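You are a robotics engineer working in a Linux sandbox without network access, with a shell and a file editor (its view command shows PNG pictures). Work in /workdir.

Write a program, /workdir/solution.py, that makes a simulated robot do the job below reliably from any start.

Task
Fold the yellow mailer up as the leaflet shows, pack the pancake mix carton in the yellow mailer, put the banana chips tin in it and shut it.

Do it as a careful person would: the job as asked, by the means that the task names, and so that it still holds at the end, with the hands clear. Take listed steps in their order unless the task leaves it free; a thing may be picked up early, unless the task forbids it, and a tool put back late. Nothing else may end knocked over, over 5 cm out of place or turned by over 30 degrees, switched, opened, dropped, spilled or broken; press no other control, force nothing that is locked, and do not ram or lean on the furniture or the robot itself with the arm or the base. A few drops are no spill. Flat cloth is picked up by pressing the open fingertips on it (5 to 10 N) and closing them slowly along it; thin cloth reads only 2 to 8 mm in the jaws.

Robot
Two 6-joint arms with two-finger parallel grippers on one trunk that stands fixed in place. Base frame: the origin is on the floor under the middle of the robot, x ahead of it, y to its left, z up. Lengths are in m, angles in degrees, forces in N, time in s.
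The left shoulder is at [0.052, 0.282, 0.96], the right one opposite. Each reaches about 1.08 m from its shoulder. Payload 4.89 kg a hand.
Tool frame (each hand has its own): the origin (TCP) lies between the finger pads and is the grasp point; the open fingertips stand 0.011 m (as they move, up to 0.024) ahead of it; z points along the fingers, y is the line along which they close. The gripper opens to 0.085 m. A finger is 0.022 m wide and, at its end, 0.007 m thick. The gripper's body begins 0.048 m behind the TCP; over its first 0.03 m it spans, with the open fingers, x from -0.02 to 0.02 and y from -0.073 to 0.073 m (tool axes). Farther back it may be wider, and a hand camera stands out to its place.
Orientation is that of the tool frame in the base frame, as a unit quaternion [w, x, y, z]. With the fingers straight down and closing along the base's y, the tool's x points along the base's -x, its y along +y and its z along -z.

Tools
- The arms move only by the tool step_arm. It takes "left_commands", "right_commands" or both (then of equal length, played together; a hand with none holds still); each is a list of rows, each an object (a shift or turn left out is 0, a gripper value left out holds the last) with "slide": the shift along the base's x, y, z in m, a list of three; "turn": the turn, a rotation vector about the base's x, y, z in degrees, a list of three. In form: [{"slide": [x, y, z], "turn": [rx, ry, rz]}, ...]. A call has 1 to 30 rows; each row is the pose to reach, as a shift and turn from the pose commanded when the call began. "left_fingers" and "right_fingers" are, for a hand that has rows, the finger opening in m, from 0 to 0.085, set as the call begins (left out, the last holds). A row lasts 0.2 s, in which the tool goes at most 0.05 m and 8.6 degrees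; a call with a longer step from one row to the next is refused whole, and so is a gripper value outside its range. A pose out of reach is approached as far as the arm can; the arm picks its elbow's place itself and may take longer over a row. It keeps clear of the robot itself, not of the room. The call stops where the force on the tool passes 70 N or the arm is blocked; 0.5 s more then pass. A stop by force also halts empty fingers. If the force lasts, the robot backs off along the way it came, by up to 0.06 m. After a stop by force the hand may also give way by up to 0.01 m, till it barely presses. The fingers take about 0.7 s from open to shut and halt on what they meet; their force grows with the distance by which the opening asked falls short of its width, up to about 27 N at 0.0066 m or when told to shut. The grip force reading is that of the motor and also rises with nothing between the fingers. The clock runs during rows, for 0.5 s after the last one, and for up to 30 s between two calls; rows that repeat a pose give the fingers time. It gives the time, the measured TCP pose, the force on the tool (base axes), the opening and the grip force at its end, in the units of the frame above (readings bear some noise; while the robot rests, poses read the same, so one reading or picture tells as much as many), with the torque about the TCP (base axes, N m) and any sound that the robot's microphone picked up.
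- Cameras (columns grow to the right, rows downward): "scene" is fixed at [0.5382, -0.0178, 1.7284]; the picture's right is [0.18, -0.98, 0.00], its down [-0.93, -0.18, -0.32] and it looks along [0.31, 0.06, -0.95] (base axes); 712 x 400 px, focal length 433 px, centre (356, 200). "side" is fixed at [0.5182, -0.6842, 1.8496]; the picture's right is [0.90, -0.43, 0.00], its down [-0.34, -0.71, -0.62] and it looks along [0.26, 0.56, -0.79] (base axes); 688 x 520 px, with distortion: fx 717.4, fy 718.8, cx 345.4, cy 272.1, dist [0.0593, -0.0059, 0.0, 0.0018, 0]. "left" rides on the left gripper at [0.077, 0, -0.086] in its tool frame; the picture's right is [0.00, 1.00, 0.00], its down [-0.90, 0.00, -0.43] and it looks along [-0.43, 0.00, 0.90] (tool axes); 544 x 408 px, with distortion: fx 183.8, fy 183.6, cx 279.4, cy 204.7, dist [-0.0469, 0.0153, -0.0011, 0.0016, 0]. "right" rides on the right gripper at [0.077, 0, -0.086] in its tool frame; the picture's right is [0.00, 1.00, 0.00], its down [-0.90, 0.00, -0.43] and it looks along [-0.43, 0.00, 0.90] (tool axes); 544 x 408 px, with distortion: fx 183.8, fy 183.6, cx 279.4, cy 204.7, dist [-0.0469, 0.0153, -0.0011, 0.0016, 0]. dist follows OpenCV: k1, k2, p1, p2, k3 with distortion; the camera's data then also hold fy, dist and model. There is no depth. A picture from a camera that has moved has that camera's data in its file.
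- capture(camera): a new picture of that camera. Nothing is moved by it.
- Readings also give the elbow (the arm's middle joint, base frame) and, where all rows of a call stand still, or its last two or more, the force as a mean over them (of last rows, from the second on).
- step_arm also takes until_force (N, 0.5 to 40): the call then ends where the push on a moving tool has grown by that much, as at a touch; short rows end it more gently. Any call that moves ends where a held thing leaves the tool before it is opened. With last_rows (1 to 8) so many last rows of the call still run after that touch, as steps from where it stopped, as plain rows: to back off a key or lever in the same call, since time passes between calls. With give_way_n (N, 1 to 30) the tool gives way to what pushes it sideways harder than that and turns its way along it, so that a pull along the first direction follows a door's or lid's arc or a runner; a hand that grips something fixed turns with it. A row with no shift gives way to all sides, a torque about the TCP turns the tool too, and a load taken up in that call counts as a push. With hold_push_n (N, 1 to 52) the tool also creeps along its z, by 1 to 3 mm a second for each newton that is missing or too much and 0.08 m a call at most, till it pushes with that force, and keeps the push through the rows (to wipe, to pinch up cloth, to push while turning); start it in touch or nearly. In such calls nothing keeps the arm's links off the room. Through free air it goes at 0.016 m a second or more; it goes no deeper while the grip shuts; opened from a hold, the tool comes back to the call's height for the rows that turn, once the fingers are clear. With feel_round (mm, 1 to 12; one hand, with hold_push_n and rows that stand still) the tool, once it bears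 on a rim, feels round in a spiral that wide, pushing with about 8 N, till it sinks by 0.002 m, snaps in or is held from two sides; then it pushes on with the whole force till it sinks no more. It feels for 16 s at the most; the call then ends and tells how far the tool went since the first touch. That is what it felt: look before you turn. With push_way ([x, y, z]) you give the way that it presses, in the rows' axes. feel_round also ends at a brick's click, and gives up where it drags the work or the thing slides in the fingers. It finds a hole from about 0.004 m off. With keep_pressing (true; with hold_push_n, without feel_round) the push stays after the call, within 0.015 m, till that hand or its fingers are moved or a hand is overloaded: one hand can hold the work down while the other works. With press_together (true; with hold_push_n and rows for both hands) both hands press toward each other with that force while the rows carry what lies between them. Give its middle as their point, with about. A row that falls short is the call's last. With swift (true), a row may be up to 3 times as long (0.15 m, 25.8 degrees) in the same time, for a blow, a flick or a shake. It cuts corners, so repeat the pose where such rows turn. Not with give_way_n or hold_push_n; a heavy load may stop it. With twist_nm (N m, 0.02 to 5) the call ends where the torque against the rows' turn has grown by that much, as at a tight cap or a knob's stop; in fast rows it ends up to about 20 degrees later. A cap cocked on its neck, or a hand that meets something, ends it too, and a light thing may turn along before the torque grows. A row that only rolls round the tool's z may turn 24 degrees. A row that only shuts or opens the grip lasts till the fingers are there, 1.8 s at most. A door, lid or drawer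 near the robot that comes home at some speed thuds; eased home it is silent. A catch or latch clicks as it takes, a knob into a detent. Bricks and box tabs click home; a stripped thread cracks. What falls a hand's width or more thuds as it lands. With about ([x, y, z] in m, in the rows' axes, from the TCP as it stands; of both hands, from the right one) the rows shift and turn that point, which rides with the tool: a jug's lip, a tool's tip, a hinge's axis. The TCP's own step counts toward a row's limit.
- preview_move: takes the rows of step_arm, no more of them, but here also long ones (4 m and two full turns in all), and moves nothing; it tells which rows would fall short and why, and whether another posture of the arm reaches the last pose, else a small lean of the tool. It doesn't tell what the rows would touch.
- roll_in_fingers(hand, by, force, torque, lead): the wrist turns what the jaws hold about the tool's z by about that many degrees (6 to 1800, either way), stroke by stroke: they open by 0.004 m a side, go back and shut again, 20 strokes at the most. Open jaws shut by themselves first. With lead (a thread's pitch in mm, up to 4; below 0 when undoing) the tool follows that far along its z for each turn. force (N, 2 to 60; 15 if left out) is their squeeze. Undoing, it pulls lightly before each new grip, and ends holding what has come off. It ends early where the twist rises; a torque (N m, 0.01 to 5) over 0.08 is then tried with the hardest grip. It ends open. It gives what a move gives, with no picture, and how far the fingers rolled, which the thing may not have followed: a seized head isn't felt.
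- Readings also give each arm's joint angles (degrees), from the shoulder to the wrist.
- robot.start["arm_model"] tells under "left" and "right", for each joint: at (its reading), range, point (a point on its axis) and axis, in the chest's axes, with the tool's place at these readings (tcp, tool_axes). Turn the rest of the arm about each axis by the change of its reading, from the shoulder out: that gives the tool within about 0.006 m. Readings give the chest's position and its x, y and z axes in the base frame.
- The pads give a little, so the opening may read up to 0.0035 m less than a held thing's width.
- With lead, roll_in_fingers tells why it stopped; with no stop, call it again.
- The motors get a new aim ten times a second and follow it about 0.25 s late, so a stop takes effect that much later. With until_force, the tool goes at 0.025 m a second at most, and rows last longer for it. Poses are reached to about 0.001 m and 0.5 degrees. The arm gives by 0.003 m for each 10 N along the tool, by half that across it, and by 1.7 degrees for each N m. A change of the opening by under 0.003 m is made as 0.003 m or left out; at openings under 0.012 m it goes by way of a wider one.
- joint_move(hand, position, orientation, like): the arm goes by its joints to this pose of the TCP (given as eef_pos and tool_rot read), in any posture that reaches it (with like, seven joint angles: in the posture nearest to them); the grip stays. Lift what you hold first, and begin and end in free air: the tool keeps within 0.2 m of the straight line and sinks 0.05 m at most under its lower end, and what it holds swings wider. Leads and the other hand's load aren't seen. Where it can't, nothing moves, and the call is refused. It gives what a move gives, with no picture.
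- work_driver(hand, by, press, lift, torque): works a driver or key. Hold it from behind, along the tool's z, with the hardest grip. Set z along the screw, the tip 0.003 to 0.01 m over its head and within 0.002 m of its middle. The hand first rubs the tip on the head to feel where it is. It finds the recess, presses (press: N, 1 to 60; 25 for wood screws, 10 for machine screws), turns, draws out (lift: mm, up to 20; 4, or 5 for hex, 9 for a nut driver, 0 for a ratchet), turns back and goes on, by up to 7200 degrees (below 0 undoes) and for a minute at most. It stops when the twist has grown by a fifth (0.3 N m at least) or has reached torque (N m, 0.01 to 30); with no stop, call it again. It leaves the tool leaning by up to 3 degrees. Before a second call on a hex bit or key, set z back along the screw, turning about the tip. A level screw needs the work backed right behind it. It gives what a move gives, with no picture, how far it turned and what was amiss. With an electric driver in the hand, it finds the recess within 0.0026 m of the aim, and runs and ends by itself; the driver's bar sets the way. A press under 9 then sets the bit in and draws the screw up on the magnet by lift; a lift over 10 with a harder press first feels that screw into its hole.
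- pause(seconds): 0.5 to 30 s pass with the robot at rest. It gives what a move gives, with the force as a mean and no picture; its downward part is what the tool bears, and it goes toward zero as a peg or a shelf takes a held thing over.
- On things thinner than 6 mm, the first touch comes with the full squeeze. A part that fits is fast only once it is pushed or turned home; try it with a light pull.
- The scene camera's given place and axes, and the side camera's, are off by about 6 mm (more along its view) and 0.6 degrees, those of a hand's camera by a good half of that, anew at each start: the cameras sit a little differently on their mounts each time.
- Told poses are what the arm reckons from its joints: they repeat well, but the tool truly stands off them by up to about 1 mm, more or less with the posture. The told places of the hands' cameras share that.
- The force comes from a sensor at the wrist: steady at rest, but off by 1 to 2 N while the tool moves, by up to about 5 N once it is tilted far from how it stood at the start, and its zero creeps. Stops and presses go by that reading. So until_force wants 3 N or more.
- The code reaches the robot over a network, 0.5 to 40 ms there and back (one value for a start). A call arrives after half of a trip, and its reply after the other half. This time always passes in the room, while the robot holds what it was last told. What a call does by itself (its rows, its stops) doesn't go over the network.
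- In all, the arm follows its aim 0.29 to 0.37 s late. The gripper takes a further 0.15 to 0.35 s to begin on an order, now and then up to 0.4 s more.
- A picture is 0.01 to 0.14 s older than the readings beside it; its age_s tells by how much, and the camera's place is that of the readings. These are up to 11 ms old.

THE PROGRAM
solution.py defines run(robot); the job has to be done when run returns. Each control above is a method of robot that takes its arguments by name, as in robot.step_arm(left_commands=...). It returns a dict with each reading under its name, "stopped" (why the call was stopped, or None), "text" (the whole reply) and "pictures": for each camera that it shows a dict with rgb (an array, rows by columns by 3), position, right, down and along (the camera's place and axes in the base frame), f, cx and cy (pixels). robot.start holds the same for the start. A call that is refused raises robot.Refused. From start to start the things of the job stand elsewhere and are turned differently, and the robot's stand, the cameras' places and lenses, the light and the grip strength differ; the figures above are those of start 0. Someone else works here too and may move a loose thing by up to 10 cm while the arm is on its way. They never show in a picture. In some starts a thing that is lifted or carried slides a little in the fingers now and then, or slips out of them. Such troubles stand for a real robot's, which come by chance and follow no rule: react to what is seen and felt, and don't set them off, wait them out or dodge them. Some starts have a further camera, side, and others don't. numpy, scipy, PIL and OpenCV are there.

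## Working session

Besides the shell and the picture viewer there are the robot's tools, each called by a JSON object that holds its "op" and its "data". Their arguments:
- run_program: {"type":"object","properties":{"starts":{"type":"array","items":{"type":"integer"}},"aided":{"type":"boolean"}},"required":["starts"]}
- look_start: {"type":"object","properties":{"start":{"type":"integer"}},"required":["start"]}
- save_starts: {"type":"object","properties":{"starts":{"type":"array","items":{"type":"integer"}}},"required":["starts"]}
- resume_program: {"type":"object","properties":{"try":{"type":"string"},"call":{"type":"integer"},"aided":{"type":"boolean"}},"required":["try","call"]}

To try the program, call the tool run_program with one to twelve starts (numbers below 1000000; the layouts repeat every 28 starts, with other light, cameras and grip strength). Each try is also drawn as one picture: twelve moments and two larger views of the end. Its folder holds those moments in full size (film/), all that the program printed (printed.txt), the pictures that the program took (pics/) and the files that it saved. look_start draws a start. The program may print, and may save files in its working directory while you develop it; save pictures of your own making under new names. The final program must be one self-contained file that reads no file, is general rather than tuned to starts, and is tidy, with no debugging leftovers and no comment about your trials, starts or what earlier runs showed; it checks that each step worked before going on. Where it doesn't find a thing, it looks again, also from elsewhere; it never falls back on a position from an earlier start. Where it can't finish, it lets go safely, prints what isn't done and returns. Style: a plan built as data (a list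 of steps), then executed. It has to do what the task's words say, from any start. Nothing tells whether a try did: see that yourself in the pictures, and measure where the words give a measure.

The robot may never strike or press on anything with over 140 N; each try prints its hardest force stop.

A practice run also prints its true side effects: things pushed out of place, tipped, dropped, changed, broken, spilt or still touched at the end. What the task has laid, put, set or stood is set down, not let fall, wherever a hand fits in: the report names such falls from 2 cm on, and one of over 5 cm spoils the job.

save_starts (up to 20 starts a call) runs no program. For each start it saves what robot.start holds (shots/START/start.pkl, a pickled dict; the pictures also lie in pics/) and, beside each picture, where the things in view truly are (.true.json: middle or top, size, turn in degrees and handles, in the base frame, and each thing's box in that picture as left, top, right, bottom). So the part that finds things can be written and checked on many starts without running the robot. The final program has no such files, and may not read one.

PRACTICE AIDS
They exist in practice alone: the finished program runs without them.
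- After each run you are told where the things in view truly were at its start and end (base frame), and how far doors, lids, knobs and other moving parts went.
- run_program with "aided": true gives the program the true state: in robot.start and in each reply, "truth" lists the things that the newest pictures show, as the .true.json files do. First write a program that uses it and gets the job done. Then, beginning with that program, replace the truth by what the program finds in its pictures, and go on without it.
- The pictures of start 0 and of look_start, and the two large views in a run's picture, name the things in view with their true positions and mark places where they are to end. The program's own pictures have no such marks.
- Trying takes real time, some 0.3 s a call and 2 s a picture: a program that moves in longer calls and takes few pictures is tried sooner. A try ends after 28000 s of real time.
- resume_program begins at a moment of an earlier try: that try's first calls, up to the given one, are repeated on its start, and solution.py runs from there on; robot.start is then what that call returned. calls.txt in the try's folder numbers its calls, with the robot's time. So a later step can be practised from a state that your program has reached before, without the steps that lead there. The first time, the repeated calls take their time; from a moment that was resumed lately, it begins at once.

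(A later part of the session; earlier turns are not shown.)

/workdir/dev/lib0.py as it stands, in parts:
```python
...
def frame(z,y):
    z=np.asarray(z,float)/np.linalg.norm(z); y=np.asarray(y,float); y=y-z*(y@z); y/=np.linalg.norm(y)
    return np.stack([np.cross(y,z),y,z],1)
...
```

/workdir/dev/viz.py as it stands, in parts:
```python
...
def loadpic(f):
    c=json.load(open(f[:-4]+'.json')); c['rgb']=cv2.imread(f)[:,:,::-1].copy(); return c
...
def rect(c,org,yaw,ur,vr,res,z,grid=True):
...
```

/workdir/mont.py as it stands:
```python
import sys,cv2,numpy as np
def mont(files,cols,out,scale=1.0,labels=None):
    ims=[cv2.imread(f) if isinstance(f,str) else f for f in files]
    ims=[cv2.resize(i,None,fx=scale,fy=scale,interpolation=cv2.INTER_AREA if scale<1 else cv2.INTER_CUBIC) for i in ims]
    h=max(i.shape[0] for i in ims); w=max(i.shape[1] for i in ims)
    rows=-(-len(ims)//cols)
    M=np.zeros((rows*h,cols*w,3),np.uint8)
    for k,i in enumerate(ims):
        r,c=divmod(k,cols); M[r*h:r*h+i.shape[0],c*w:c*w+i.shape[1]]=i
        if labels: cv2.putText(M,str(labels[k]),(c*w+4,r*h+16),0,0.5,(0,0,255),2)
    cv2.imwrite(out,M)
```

```bash
cd /workdir; for D in $(ls -d runs/* | tail -2); do echo $D; grep -E "TILT|ANG|^\(|STOP|SHORT|SOUND" $D/log.txt | cut -c1-200; done
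```

```text
runs/009_start20
  ANG hold {} [0. 0. 1.] -88.0 0 FL [-2.  -2.6 14.1] FR [-1.2 -1.5  0.2]
  ANG up t=9.2 {'fw': 124.7} [0. 2. 1.] -88.0 0 FL [-0.3  0.6 13.4] FR [-1.1 -1.1  3.8]
  ANG off t=10.8 {'fw': 62.5} [0. 2. 1.] -88.0 0 FL [-0.8  0.8 13.5] FR [-1.4  1.9  1. ]
  ANG up t=13.3 {'fw': 126.1} [0. 2. 1.] -88.0 0 FL [-0.4  1.5 13.3] FR [-2.1 -1.6  3.1]
  ANG held t=16.8 {'fw': 126.2} [0. 2. 1.] -88.0 0 FL [-0.4  1.  13.2] FR [-2.4 -1.4  2.8]
  ANG off t=18.5 {'fw': 72.0} [0. 2. 1.] -88.0 0 FL [-0.4  0.9 13.5] FR [-0.5  1.8  1.3]
  ANG up t=21.0 {'fw': 126.0} [0. 2. 1.] -88.0 0 FL [-0.1  1.1 13.2] FR [-1.8 -0.7  2.6]
  ANG held t=28.5 {'fw': 126.0} [0. 2. 1.] -88.0 0 FL [-0.3  1.1 13.3] FR [-1.5 -1.2  2. ]
  ANG off t=30.1 {'fw': 74.3} [0. 2. 1.] -88.0 0 FL [-0.3  1.2 13.5] FR [-1.   1.9  1.4]
  ANG up t=32.6 {'fw': 126.8} [0. 2. 1.] -88.0 0 FL [-0.3  1.1 13.4] FR [-1.7 -0.5  3. ]
  ANG held t=48.1 {'fw': 126.8} [0. 2. 1.] -87.0 0 FL [-0.3  1.3 13.2] FR [-1.9 -0.4  3.1]
  ANG off t=50.0 {'fw': 75.1} [0. 2. 1.] -87.0 0 FL [-0.5  1.2 13.5] FR [-0.8  2.1  1. ]
  ANG up t=52.4 {'fw': 125.9} [0. 2. 1.] -87.0 0 FL [-0.3  1.4 12.8] FR [-1.2 -1.4  2.5]
  ANG held t=82.9 {'fw': 126.1} [0. 2. 1.] -87.0 0 FL [-0.3  1.4 13.1] FR [-1.  -1.2  2.5]
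  ANG off t=84.6 {'fw': 75.1} [0. 2. 1.] -87.0 0 FL [-0.8  0.9 13.6] FR [-1.1  1.9  0.8]
  ANG up t=87.1 {'fw': 125.8} [0. 2. 1.] -87.0 0 FL [-0.4  1.3 13. ] FR [-1.6 -0.3  3.6]
  ANG held t=117.6 {'fw': 125.8} [0. 2. 1.] -87.0 0 FL [-0.3  1.4 13. ] FR [-1.4 -0.3  3.8]
  ANG off t=119.3 {'fw': 75.1} [0. 2. 1.] -87.0 0 FL [-0.5  1.4 13.1] FR [-1.2  2.   1.1]
  ANG  {'fw': 75.0} [0. 2. 1.] -87.0 0 FL [-0.5  1.4 13.1] FR [-1.2  2.   1.1]
ANG 277.51471495628357
runs/009_start29
  ANG hold {} [0. 0. 1.] -95.0 0 FL [-1.  -5.  13.2] FR [-0.2 -0.7  0.1]
  ANG up t=9.7 {'fw': 125.4} [1. 2. 1.] -94.0 0 FL [-0.3 -0.5 12.1] FR [-1.8 -2.5  2.9]
  ANG off t=11.3 {'fw': 62.7} [1. 2. 1.] -94.0 0 FL [-0.7 -0.5 12.3] FR [-0.1 -0.   0.1]
  ANG up t=13.8 {'fw': 127.0} [1. 2. 1.] -94.0 0 FL [-0.5 -0.2 12.1] FR [ 0.2 -2.5  3.2]
  ANG held t=17.4 {'fw': 127.2} [1. 2. 1.] -94.0 0 FL [-0.3 -0.3 12. ] FR [ 0.3 -2.2  3.1]
  ANG off t=19.1 {'fw': 72.5} [1. 2. 1.] -94.0 0 FL [-0.7 -0.6 12.1] FR [0.1 0.  0.5]
  ANG up t=21.6 {'fw': 126.8} [1. 2. 1.] -94.0 0 FL [-0.2 -0.3 12.1] FR [ 0.7 -1.5  2.9]
  ANG held t=29.1 {'fw': 126.8} [1. 2. 1.] -94.0 0 FL [-0.3 -0.2 12. ] FR [ 0.5 -1.5  3. ]
  ANG off t=30.9 {'fw': 74.8} [1. 2. 1.] -94.0 0 FL [ 0.  -0.4 12.4] FR [-0.4 -0.   0.2]
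  ANG up t=33.4 {'fw': 126.4} [1. 2. 1.] -94.0 0 FL [-0.1 -0.2 12. ] FR [ 0.1 -2.5  2.2]
  ANG held t=48.9 {'fw': 126.7} [1. 2. 1.] -94.0 0 FL [-0.4 -0.2 12. ] FR [ 0.7 -2.2  2.4]
  ANG off t=50.6 {'fw': 74.8} [1. 2. 1.] -94.0 0 FL [-0.4 -0.4 12.2] FR [-0.2 -0.2  0.3]
  ANG up t=53.1 {'fw': 126.9} [1. 2. 1.] -94.0 0 FL [-0.3 -0.1 11.7] FR [-0.2 -2.7  2.4]
  ANG held t=83.6 {'fw': 126.9} [1. 2. 1.] -94.0 0 FL [-0.4 -0.1 11.9] FR [-0.2 -2.5  2.3]
  ANG off t=85.3 {'fw': 75.0} [1. 2. 1.] -94.0 0 FL [-0.8  0.  12. ] FR [0.  0.  0.1]
  ANG up t=87.8 {'fw': 126.9} [1. 2. 1.] -94.0 0 FL [-0.3 -0.1 12.3] FR [ 0.3 -2.4  1.1]
  ANG held t=118.3 {'fw': 126.9} [1. 2. 1.] -94.0 0 FL [-0.5 -0.  11.7] FR [ 0.1 -2.5  0.7]
  ANG off t=120.0 {'fw': 75.1} [1. 2. 1.] -94.0 0 FL [-0.6  0.1 12. ] FR [ 0.   0.  -0.3]
  ANG  {'fw': 75.1} [1. 2. 1.] -94.0 0 FL [-0.6  0.1 12. ] FR [ 0.   0.  -0.3]
ANG 258.7210614681244
```

```bash
cd /workdir; for g in osmesa egl; do MUJOCO_GL=$g timeout 20 python3 -c "
import mujoco
m=mujoco.MjModel.from_xml_string('<mujoco><worldbody><geom size=\"1\"/></worldbody></mujoco>'); r=mujoco.Renderer(m,64,64); print('ok $g')" 2>&1 | tail -1; done
cat > dev/edge.py <<'E'
from viz import *
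import sys
sys.path.insert(0,'..')
from mont import mont
ims=[]
for s in range(28):
    c=loadpic(f'../shots/{s}/pics/000_scene.png'); im=rect(c,(0.5,0),-90,(-.7,.7),(0,.8),.004,.74,False)
    for x in(0.6,0.7,1.0,1.1): y=int((0.8-(x-0.5))/.004); cv2.line(im,(0,y),(999,y),(0,0,255),1)
    cv2.line(im,(175,0),(175,999),(255,0,0),1)
    ims.append(im)
mont(ims,5,'../m.png',1.0,list(range(28)))
E
cd dev; python3 edge.py
```

```text
AttributeError: 'NoneType' object has no attribute 'glGetError'
AttributeError: 'NoneType' object has no attribute 'eglQueryString'
```

View /workdir/m.png

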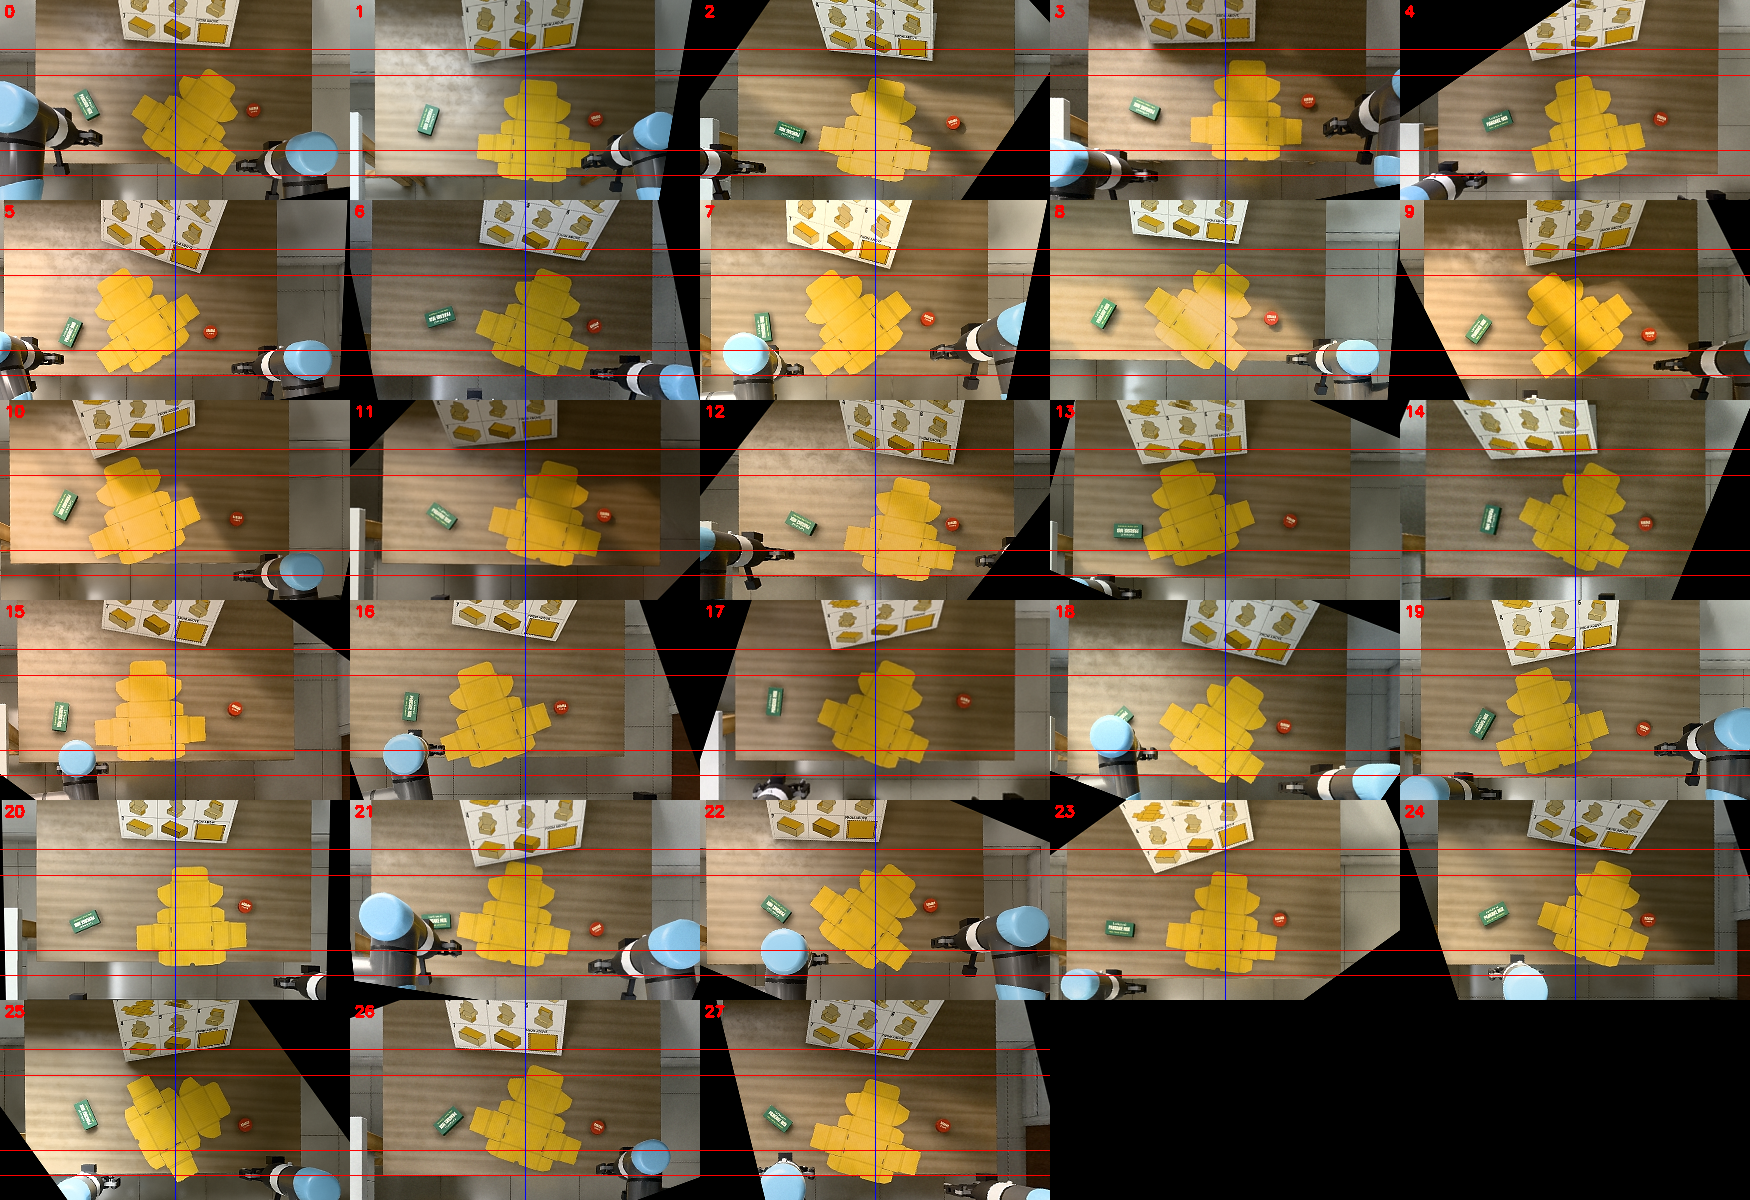

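```bash
cd /workdir; cat > dev/sim.py <<'E'
"""Rough stand-in for the robot and the mailer, built from my own measurements (for designing motions)."""
import mujoco, numpy as np, cv2, pickle, os
from scipy.spatial.transform import Rotation as Rot
from scipy.spatial import ConvexHull
HERE=os.path.dirname(os.path.abspath(__file__))
AM=pickle.load(open(HERE+'/../shots/0/start.pkl','rb'))['arm_model']
T=2.9
def mirror(p,su=1,sv=1): return [(su*a,sv*b) for a,b in p]
def sym(p): return p+[(-a,b) for a,b in p]
EAR=[(85.3,57.8),(131,57.8),(134.6,61.5),(134.6,100),(110,113.7),(85.3,115.3)]
WING=[(78,118),(88,119.3),(100,123.5),(110,131),(120,143),(132,163),(132,195),(78,213.5)]
PAN={'base':(None,None,None,sym([(88,54),(88,-54)]),0),
 'front wall':('base',(0,-54),(-1,0,0),sym([(86,-54.2),(86,-117)]),170),
 'back wall':('base',(0,54),(1,0,0),sym([(86,54.2),(86,117)]),170),
 'lid':('back wall',(0,117.1),(1,0,0),sym([(78,117.3),(78,221.2)]),154),
 'tuck flap':('lid',(0,221.4),(1,0,0),sym([(73,221.6),(73,258),(67,272),(53,278)]),146)}
for n,s in(('right',1),('left',-1)):
    ax=(0,-s,0)
    PAN[n+' front ear']=('front wall',(85*s,-86),ax,mirror(EAR,s,-1),57)
    PAN[n+' back ear']=('back wall',(85*s,86),ax,mirror(EAR,s,1),57)
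    PAN[n+' outer wall']=('base',(88.3*s,0),ax,mirror([(88.5,55.8),(88.5,-55.8),(151.2,55.8),(151.2,-55.8)],s),108)
    PAN[n+' wall top']=(n+' outer wall',(151.4*s,0),ax,mirror([(151.6,52),(151.6,-52),(157.9,52),(157.9,-52)],s),104)
    PAN[n+' inner wall']=(n+' wall top',(158.1*s,0),ax,mirror([(158.3,51.5),(158.3,-51.5),(219.5,48.5),(219.5,-48.5)],s),103)
    PAN[n+' lid wing']=('lid',(77*s,168),ax,mirror(WING,s),95)
def fmt(a): return ' '.join('%.6g'%x for x in np.ravel(a))
def build(edge,box,carton,tin,mu):
    meshes=[]
    def mesh(v):
        meshes.append('<mesh name="m%d" vertex="%s"/>'%(len(meshes),fmt(np.array(v)/1000))); return 'm%d'%(len(meshes)-1)
    def panel(n):
        par,piv,ax,poly,L=PAN[n]
        x='<body name="%s">'%n if par else '<body name="base" pos="%s" euler="0 0 %g"><freejoint/>'%(fmt([box[0],box[1],.74+T/2000]),box[2])
        if par: x+='<joint name="%s" pos="%s" axis="%s" armature="2e-5" damping="%g" frictionloss="%g" range="%s"/>'%(n,fmt([piv[0]/1000,piv[1]/1000,0]),fmt(ax),.004*L/170,.014*L/170,'-100 95' if 'top' in n or 'inner' in n else '-100 180')
        x+='<geom type="mesh" mesh="%s" density="150" rgba=".95 .75 .1 1" friction="0.4" contype="1" conaffinity="7"/>'%mesh([(a,b,z) for a,b in poly for z in(-T/2,T/2)])
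        return x+''.join(panel(k) for k in PAN if PAN[k][0]==n)+'</body>'
    def prism(yz,hx,s,o): return mesh([(x,s*(y-o[0]),z-o[1]) for y,z in yz for x in(-hx,hx)])
    def bar(a,b,r): 
        return [(p[0]+r*np.cos(t),p[1]+r*np.sin(t)) for p in(a,b) for t in np.arange(8)*np.pi/4]
    def hand(h):
        ct='contype="%d" conaffinity="%d"'%((2,4) if h=='left' else (4,2))+' priority="1" friction="%g" mass="0.02" '%mu
        G=lambda m,nm,c='.25 .25 .28': '<geom name="%s %s" type="mesh" mesh="%s" %s rgba="%s 1"/>'%(h,nm,m,ct,c)
        x='<body name="%s" gravcomp="1" pos="0.5 %g 1.1"><freejoint/><inertial pos="0 0 0" mass="3" diaginertia=".02 .02 .02"/>'%(h,.4 if h=='left' else -.4)
        cyl=lambda r,z0,z1:[(r*np.cos(t),r*np.sin(t),z) for t in np.arange(12)*np.pi/6 for z in(z0,z1)]
        x+=G(mesh(cyl(38,-142,-98)+[(a,b,-64) for a in(-19,19) for b in(-24,24)]+[(a,b,-82) for a in(-30,30) for b in(-38,38)]),'palm')
        x+=G(mesh(cyl(41,-300,-142)),'wrist','.4 .5 .6')
        cb=[np.array([77,0,-86])+a*np.array([0,1,0])+b*np.array([-.9,0,-.43])+c*np.array([-.43,0,.9]) for a in(-17,17) for b in(-16,16) for c in(2,-26)]
        x+=G(mesh(cb),'cam','.5 .2 .2')+G(mesh([(a,b,z+d) for a,z in((36,-135),(85,-108)) for b in(-7,7) for d in(-6,6)]),'bracket','.5 .2 .2')
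        x+=G(mesh([(a,b,c) for a in(-36,-54) for b in(-18,18) for c in(-140,-105)]),'plug')
        for s in(1,-1):
            J=lambda nm,sg: '<joint name="%s %s%d" axis="%d 0 0" armature="0.002" damping="0.05"/>'%(h,nm,s,sg*s)
            o=(13.2,-77.5); x+='<body gravcomp="1" pos="%s">'%fmt([0,s*o[0]/1e3,o[1]/1e3])+J('k',1)+G(prism(bar(o,(50.2,-33.5),5),19.5,s,o),'knuckle%d'%s)
            o=(50.2,-33.5); x+='<body gravcomp="1" pos="%s">'%fmt([0,s*.037,.044])+J('f',-1)
            pad=[(x_,s*(y-o[0]),z-o[1]) for (hx,y0,y1,z) in((9.7,43.9,46.6,11),(11,42.7,48.1,9.2),(11,42.7,49.0,4),(11,42.7,49.0,-26.5)) for x_ in(-hx,hx) for y in(y0,y1)]
            x+=G(mesh(pad),'pad%d'%s,'.5 .5 .55')+G(prism([(45,-26),(49,-8),(52,-12),(73,-38),(70,-45),(46,-39)],8,s,o),'follower%d'%s)+'</body></body>'
            o=(30.6,-83.5); x+='<body gravcomp="1" pos="%s">'%fmt([0,s*o[0]/1e3,o[1]/1e3])+J('d',1)+G(prism(bar(o,(61,-89.6),5),12,s,o),'driver%d'%s)+G(prism(bar((61,-89.6),(68.2,-40),5),13.5,s,o),'coupler%d'%s)+'</body>'
        return x+'</body>'
    body=panel('base')+hand('left')+hand('right')
    eq=''.join('<joint joint1="%s %s" joint2="%s k1" solref="0.004 1" solimp=".99 .999 .001"/>'%(h,j,h) for h in('left','right') for j in('k-1','f1','f-1','d1','d-1'))
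    xml=f'''<mujoco><option timestep="0.001" cone="elliptic" impratio="10" integrator="implicitfast"><flag multiccd="enable"/></option>
    <default><geom solref="0.004 1" solimp="0.98 0.995 0.0005"/><joint solimpfriction=".99 .999 .001" solreffriction="0.004 1"/></default><asset>{''.join(meshes)}</asset><worldbody>
    <geom name="table" type="box" pos="{edge+.33} 0.05 .725" size=".33 .55 .015" friction="0.4" contype="1" conaffinity="7" rgba=".6 .5 .4 1"/>{body}
    <body name="carton" pos="{carton[0]} {carton[1]} .75" euler="0 0 {carton[2]}"><freejoint/><geom type="box" size=".055 .0275 .01" mass=".06" friction="0.4" contype="1" conaffinity="7" rgba=".1 .5 .3 1"/></body>
    <body name="tin" pos="{tin[0]} {tin[1]} .749"><freejoint/><geom type="cylinder" size=".027 .009" mass=".03" friction="0.4" contype="1" conaffinity="7" rgba=".8 .2 .1 1"/></body>
    </worldbody><equality>{eq}</equality><actuator>{''.join(f'<position joint="{h} k1" kp="50" kv="1" forcerange="-3 3"/>' for h in('left','right'))}</actuator></mujoco>'''
    return mujoco.MjModel.from_xml_string(xml)
class Arm:
    def __init__(s,h):
        a=AM[h]; k=[0,1,3,4,5,6]; s.at=np.radians(np.array(a['at'])[k]); s.rng=np.radians(np.array(a['range'])[k])
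        s.pt=np.array(a['point'])[k]+[0,0,.96]; s.ax=np.array(a['axis'])[k]; s.ax/=np.linalg.norm(s.ax,axis=1)[:,None]
        s.tcp=np.array(a['tcp'])+[0,0,.96]; s.R0=Rot.from_matrix(np.array(a['tool_axes']).T).as_matrix(); s.q=s.at.copy()
    def fk(s,q):
        R=np.eye(3); t=np.zeros(3); P=[];A=[]
        for i in range(6):
            P.append(R@s.pt[i]+t); A.append(R@s.ax[i])
            r=cv2.Rodrigues(s.ax[i]*(q[i]-s.at[i]))[0]; t=R@(s.pt[i]-r@s.pt[i])+t; R=R@r
        return R@s.tcp+t,R@s.R0,np.array(P),np.array(A)
    def ik(s,p,R):
        q=s.q.copy()
        for it in range(40):
            t,Q,P,A=s.fk(q); e=np.r_[p-t,cv2.Rodrigues(R@Q.T)[0].ravel()*.3]
            if np.abs(e).max()<1e-5: break
            J=np.r_[np.cross(A,t-P).T,A.T*.3]; d=J.T@np.linalg.solve(J@J.T+1e-5*np.eye(6),e)
            q=np.clip(q+d*min(1,.3/np.abs(d).max()),s.rng[:,0],s.rng[:,1])
        s.q=q; s.P=P; s.A=A; s.t=t; s.Q=Q; return np.linalg.norm(e)
    def caps(s):
        P,A=s.P,s.A; z=s.Q[:,2]; wc=s.t-z*.242; a=A[3]; w2=wc-A[4]*np.sign((wc-P[3])@A[4])*.0997
        w1=w2+a*((P[3]-w2)@a); el=P[2]+a*((w1-P[2])@a)
        return [(el,w1,.045),(w1,w2,.05),(w2,wc,.045),(wc-z*.03,s.t-z*.12,.042)]
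def segd(a,b,c,d):
    t=np.linspace(0,1,12)[:,None]; return np.linalg.norm((a+(b-a)*t)[:,None]-(c+(d-c)*t)[None],axis=2).min()
class Refused(Exception): pass
class Robot:
    Refused=Refused
    def __init__(s,edge=.646,box=(.70,0,-90),carton=(.81,.40,113),tin=(.85,-.36),mu=1.0,seed=0):
        s.m=m=build(edge,box,carton,tin,mu); s.d=d=mujoco.MjData(m); s.edge=edge; s.rng=np.random.default_rng(seed)
        s.names=[n for n in PAN if n!='base']; s.qa=np.array([m.joint(n).qposadr[0] for n in s.names]); s.ji=np.array([m.joint(n).id for n in s.names])
        s.L=np.array([PAN[n][4] for n in s.names])/170; s.peak=np.zeros(len(s.L)); s.set=s.peak.copy(); s.lock={}
        s.H=('left','right'); s.arm={h:Arm(h) for h in s.H}; s.cmd={}; s.W={}; s.w={h:.085 for h in s.H}; s.aim={}
        for h in s.H:
            a=s.arm[h]; s.cmd[h]=(a.tcp.copy(),a.R0.copy()); a.ik(*s.cmd[h]); k=m.jnt_qposadr[m.body(h).jntadr[0]]
            d.qpos[k:k+7]=np.r_[a.tcp,np.roll(Rot.from_matrix(a.R0).as_quat(),1)]; s.W[h]=np.zeros(6); s.aim[h]=s.cmd[h]
            k=m.jnt_dofadr[m.body(h).jntadr[0]]; m.dof_damping[k:k+3]=250; m.dof_damping[k+3:k+6]=1.6
        s.touch={}; s.notes=set(); s.film=[]; s.near=1; s.elbow=180; s.snap=False
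        mujoco.mj_forward(m,d); s.run(.2); s.start=s.reply()
    def crease(s,dt):
        m=s.m; q=np.degrees(s.d.qpos[s.qa]); s.peak=np.maximum(s.peak,np.abs(q)); p=s.peak
        fast=np.maximum(.5*np.abs(q)-5,0); slow=np.maximum(.605*np.abs(q)-6.5,0); sg=np.where(q<0,-1,1); a=s.set*sg
        a=np.where(fast>np.maximum(a,0),fast,a); a=np.where((slow>a)&(slow>0),a+(slow-a)*dt/3.3,a); s.set=a*sg
        M=np.interp(p,[0,4,8,15,18,28,43,56,70,85,105,133,180],[0,.09,.17,.275,.285,.26,.24,.215,.2,.185,.175,.19,.24])
        k=np.where(p>1,M/np.maximum(p-np.maximum(.5*p-5,0),1),.0225)*s.L*57.3
        m.jnt_stiffness[s.ji]=k; m.qpos_spring[s.qa]=np.radians(s.set)
        for sd in('left','right'):
            ix=[s.names.index(sd+n) for n in(' outer wall',' wall top',' inner wall')]
            if sd not in s.lock and abs(q[ix[0]]-90)<6 and abs(q[ix].sum()-270)<4: s.lock[sd]=1; s.snap=True
            if sd in s.lock: m.jnt_stiffness[s.ji[ix]]=4; m.qpos_spring[s.qa[ix]]=np.pi/2; m.dof_damping[m.jnt_dofadr[s.ji[ix]]]=.03
    def run(s,dur,goal=None,until=None):
        m,d=s.m,s.d; n=int(round(dur/.004)); A0=dict(s.aim); goal=goal or {}
        w={h:cv2.Rodrigues(goal[h][1]@A0[h][1].T)[0].ravel() for h in goal}
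        for i in range(1,n+1):
            for k,h in enumerate(s.H):
                if h in goal: s.aim[h]=(A0[h][0]+(goal[h][0]-A0[h][0])*i/n,cv2.Rodrigues(w[h]*i/n)[0]@A0[h][1])
                b=d.body(h); R=b.xmat.reshape(3,3); e=R.T@(s.aim[h][0]-b.xpos)
                b.xfrc_applied[:3]=R@(e*[5000,5000,3300]); b.xfrc_applied[3:]=34*cv2.Rodrigues(s.aim[h][1]@R.T)[0].ravel()
                tq=np.arcsin(.037/.05749)-np.arcsin((s.w[h]/2-.0057-(.003 if s.w[h]==0 else 0))/.05749); d.ctrl[k]+=np.clip(tq-d.ctrl[k],-.0046,.0046)
            s.crease(.004); mujoco.mj_step(m,d,4)
            if i%10==0:
                s.contacts()
                if until and any(np.linalg.norm(s.W[h][:3]-s.F0[h])>until for h in goal): return True
    def contacts(s):
        m,d=s.m,s.d; f=np.zeros(6); W={h:np.zeros(6) for h in s.H}; tot={}
        for i in range(d.ncon):
            c=d.contact[i]
            for g,o,sg in((c.geom1,c.geom2,-1),(c.geom2,c.geom1,1)):
                nm=m.geom(g).name
                if nm[:4] in('left','righ'):
                    mujoco.mj_contactForce(m,d,i,f); F=sg*c.frame.reshape(3,3).T@f[:3]; W[nm.split()[0]][:3]+=F
                    k=(nm[0].upper()+'.'+nm.split()[1].rstrip('-1'),m.geom(o).name or m.body(m.geom_bodyid[o]).name); tot[k]=tot.get(k,0)+f[0]
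        for k,v in tot.items():
            if v>.05: s.touch[k]=max(s.touch.get(k,0),v)
        s.W=W
    def angles(s): return dict(zip(s.names,np.degrees(s.d.qpos[s.qa])))
    def reply(s,stopped=None):
        m,d=s.m,s.d; s.contacts(); o={'stopped':stopped,'time_s':round(d.time,1),'pictures':{},'text':'sound: a click' if s.snap else ''}; s.snap=False
        for h in s.H:
            b=d.body(h); o[h+'_eef_pos']=b.xpos.tolist(); o[h+'_tool_rot']=b.xquat.tolist(); o[h+'_wrist_force']=np.round(s.W[h][:3],1).tolist(); o[h+'_torque']=[0,0,0]
            o[h+'_gripper_width']=round(2*(.0057+.05749*np.sin(np.arcsin(.037/.05749)-d.joint(h+' k1').qpos[0])),4); o[h+'_joint angles']=np.insert(np.degrees(s.arm[h].q),2,0).round(1).tolist()
        tr=[]
        for n,k in(('yellow mailer','base'),('pancake mix carton','carton'),('banana chips tin','tin')):
            b=d.body(k); R=b.xmat.reshape(3,3); tr.append({'name':n,'centre':b.xpos.round(4).tolist(),'yaw':round(np.degrees(np.arctan2(R[1,0],R[0,0])),1),'tilt':round(np.degrees(np.arccos(min(1,R[2,2]))))})
        o['truth']=tr+[{'name':'yellow mailer '+n,'now':round(float(a),1)} for n,a in s.angles().items()]
        return o
    def step_arm(s,left_commands=None,right_commands=None,left_fingers=None,right_fingers=None,until_force=None,**kw):
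        C={h:c for h,c in(('left',left_commands),('right',right_commands)) if c}; n=len(next(iter(C.values()))); assert n<=30 and all(len(c)==n for c in C.values())
        for h,f in(('left',left_fingers),('right',right_fingers)):
            if f is not None: assert h in C; s.w[h]=f
        s.F0={h:s.W[h][:3].copy() for h in s.H}; stop=None
        for i in range(n):
            goal={}
            for h in C:
                p=s.cmd[h][0]+C[h][i].get('slide',[0,0,0]); R=Rot.from_rotvec(C[h][i].get('turn',[0,0,0]),degrees=True).as_matrix()@s.cmd[h][1]
                assert np.linalg.norm(p-s.aim[h][0])<.0501 and np.degrees(np.linalg.norm(cv2.Rodrigues(R@s.aim[h][1].T)[0]))<8.61,'row too long'
                goal[h]=(p,R); a=s.arm[h]; q0=a.q.copy(); e=a.ik(p,R); q=np.degrees(a.q); s.elbow=min(s.elbow,q[2])
                if e>1e-3: s.notes.add(h+' OUT OF REACH '+str([j for j in range(6) if min(abs(a.q[j]-a.rng[j]))<1e-3]))
                if np.degrees(np.abs(a.q-q0).max())>25: s.notes.add(h+' fast joint')
                if min(min(c[0][2],c[1][2])-c[2] if max(c[0][0],c[1][0])+c[2]>s.edge else 1 for c in a.caps()[:3])<.755: s.notes.add(h+' ARM LOW')
            s.near=min([s.near]+[segd(a[0],a[1],b[0],b[1])-a[2]-b[2] for a in s.arm['left'].caps() for b in s.arm['right'].caps()])
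            if s.run(.2,goal,until_force): stop='the force on the tool changed by as much as was asked'; break
        for h in C: s.cmd[h]=s.aim[h]
        s.run(.4); return s.reply(stop)
    def pause(s,seconds): s.run(seconds); return s.reply()
    def capture(s,camera): return s.reply()
    def report(s):
        r='; '.join('%s>%s %.0f'%(k[0],''.join(w[0] for w in k[1].split()) if ' ' in k[1] else k[1],v) for k,v in s.touch.items())+' | arms %d elbow %d '%(s.near*1000,s.elbow)+' '.join(s.notes)
        s.touch={}; s.notes=set(); s.near=1; s.elbow=180; return r
    def draw(s,az,el,size=420,span=.42,label=''):
        m,d=s.m,s.d; b=d.body('base'); c=b.xpos+[0,0,.07]; a,e=np.radians([az,el])
        f=np.array([np.cos(a)*np.cos(e),np.sin(a)*np.cos(e),-np.sin(e)]); r=np.array([np.sin(a),-np.cos(a),0]); V=np.array([r,np.cross(f,r),f])
        im=np.full((size,size,3),235,np.uint8); zb=np.full((size,size),1e9); yy,xx=np.mgrid[:size,:size]
        if not hasattr(s,'hull'):
            s.hull=[]
            for g in range(m.ngeom):
                z=m.geom_size[g]
                if m.geom_type[g]==7: k=m.geom_dataid[g]; v=m.mesh_vert[m.mesh_vertadr[k]:m.mesh_vertadr[k]+m.mesh_vertnum[k]].astype(float)
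                elif m.geom_type[g]==6: v=np.array([(i,j,k) for i in(-1,1) for j in(-1,1) for k in(-1,1)])*z
                else: v=np.array([(z[0]*np.cos(t),z[0]*np.sin(t),k*z[1]) for t in np.arange(16)*np.pi/8 for k in(-1,1)])
                s.hull.append((v,ConvexHull(v).equations))
        gid=np.full((size,size),-1); k=size/span
        for g,(v,E) in enumerate(s.hull):
            R=V@d.geom_xmat[g].reshape(3,3); o=V@(d.geom_xpos[g]-c); p=(v@R.T+o)[:,:2]*k+size/2
            x0,y0=np.clip(np.floor(p.min(0)),0,size).astype(int); x1,y1=np.clip(np.ceil(p.max(0))+1,0,size).astype(int)
            if x1<=x0 or y1<=y0: continue
            E=np.unique(E.round(6),axis=0); N=E[:,:3]@R.T; D=E[:,3]-N@o; N[:,2]=np.where(np.abs(N[:,2])<1e-6,1e-6,N[:,2]); sl=np.s_[y0:y1,x0:x1]
            t=-(((xx[sl]-size/2)/k)[...,None]*N[:,0]+((yy[sl]-size/2)/k)[...,None]*N[:,1]+D)/N[:,2]
            tin=np.where(N[:,2]<0,t,-1e9); fi=tin.argmax(-1); z=tin.max(-1); ok=(z<np.where(N[:,2]>0,t,1e9).min(-1))&(z<zb[sl])
            sh=.65+.35*(N@np.array([-.4,-.6,-.69])); im[sl][ok]=(m.geom_rgba[g,2::-1]*255*sh[fi[ok]][:,None]).clip(0,255); zb[sl][ok]=z[ok]; gid[sl][ok]=g
        ed=(gid!=np.roll(gid,1,0))|(gid!=np.roll(gid,1,1)); im[ed]=im[ed]//2
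        cv2.putText(im,label,(4,14),0,.45,(0,0,200),1); return im
    def save(s): return pickle.dumps({k:v for k,v in s.__dict__.items() if k not in('film','hull')})
E
cat > dev/t0.py <<'E'
import time,sim,cv2,numpy as np
r=sim.Robot(box=(.753,-.071,-88)); t=time.time()
exec(open('lib0.py').read()); exec(open('e4.py').read()); run(r); print(time.time()-t,r.d.time,r.report())
cv2.imwrite('../m.png',np.hstack([r.draw(20,35),r.draw(90,0),r.draw(0,0)]))
E
cd dev; python3 t0.py; grep ANG log.txt | cut -c1-130 | sed -n '1p;8,13p;20,40p'
```

```text
15.703508377075195 62.999999999943874 L.pad>base 29; R.pad>table 42; R.pad>riw 4; R.pad>fw 10 | arms 112 elbow 73 
  ANG hold {} [0. 0. 2.] -88.0 0 FL [ 1.1 -0.  22.6] FR [0. 0. 0.]
  ANG C down {} [-0.  0.  2.] -88.0 0 FL [-0.3  0.  23.4] FR [0. 0. 0.]
  ANG C 220 {} [-0.  0.  2.] -88.0 0 FL [-0.3  0.  22.9] FR [0. 0. 0.]
  ANG C 218 {} [-0.  0.  2.] -88.0 0 FL [ 0.7 -0.   2. ] FR [0. 0. 0.]
  ANG C up 3 {} [-0.  0.  2.] -88.0 0 FL [-0.2  0.  22.5] FR [0. 0. 0.]
  ANG C up 8 {} [-0.  0.  2.] -88.0 0 FL [-0.3  0.  22.5] FR [0. 0. 0.]
  ANG off {} [-0.  0.  2.] -88.0 0 FL [-0.2  0.  22.5] FR [0. 0. 0.]
  ANG 5 {} [-1.  0.  2.] -88.0 0 FL [-0.3  0.  22.5] FR [ -0.3 -13.8 -12.6]
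  ANG 10 {'fw': 5.1} [-1.  0.  2.] -87.9 0 FL [-0.3  0.4 22.5] FR [ -0.1 -14.9 -14.5]
  ANG 20 {'fw': 17.9} [-1.  1.  2.] -87.6 0 FL [-0.7  3.8 22.5] FR [ 1.1 -6.4 -2.8]
  ANG 30 {'fw': 28.4} [-1.  1.  2.] -87.7 0 FL [-1.1  2.6 28.8] FR [ 0.1 -3.1 -3. ]
  ANG 45 {'fw': 43.5} [-1.  1.  2.] -87.7 0 FL [-0.5  1.9 23.6] FR [-0.9 -1.5 -3.4]
  ANG 60 {'fw': 57.3} [-1.  1.  2.] -87.7 0 FL [-0.4  1.4 22.6] FR [-0.7 -3.1 -2.3]
  ANG 75 {'fw': 71.5} [-1.  1.  2.] -87.7 0 FL [-0.3  1.3 22.7] FR [-0.9 -4.1  0.2]
  ANG 90 {'fw': 86.0} [-1.  1.  2.] -87.6 0 FL [-0.2  1.4 22.4] FR [-0.  -3.8  1.3]
  ANG 85 {'fw': 81.1} [-1.  1.  2.] -87.6 0 FL [-0.1  1.3 22.6] FR [-0.1 -3.2  0.5]
  ANG 80 {'fw': 76.5} [-1.  1.  2.] -87.6 0 FL [-0.1  1.2 22.5] FR [-0.1 -2.7 -0.2]
  ANG 75 {'fw': 71.8} [-1.  1.  2.] -87.6 0 FL [-0.1  1.2 22.6] FR [-0.2 -2.2 -0.5]
  ANG 70 {'fw': 67.1} [-1.  1.  2.] -87.6 0 FL [-0.1  1.1 23. ] FR [-0.5 -2.  -0.2]
  ANG 60 {'fw': 57.8} [-1.  1.  2.] -87.6 0 FL [-0.1  0.9 22.8] FR [-0.3 -1.  -0.5]
  ANG 90 {'fw': 85.9} [-1.  1.  2.] -87.6 0 FL [ 0.   1.  22.8] FR [-0.4 -3.2 -0.5]
  ANG 100 {'fw': 95.8} [-1.  1.  2.] -87.5 0 FL [ 0.   1.1 22.5] FR [-0.2 -3.5  1.4]
  ANG 110 {'fw': 105.9} [-1.  1.  2.] -87.5 0 FL [ 0.   1.1 22.2] FR [-0.1 -3.   2.6]
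  ANG off {'fw': 67.1} [-1.  1.  2.] -87.5 0 FL [ 0.   1.  22.6] FR [-0.1 -0.5 -0.9]
  ANG  {'fw': 66.9} [-1.  1.  2.] -87.5 0 FL [ 0.   1.  22.6] FR [-0.1 -0.5 -0.9]
ANG 15.698704242706299
```

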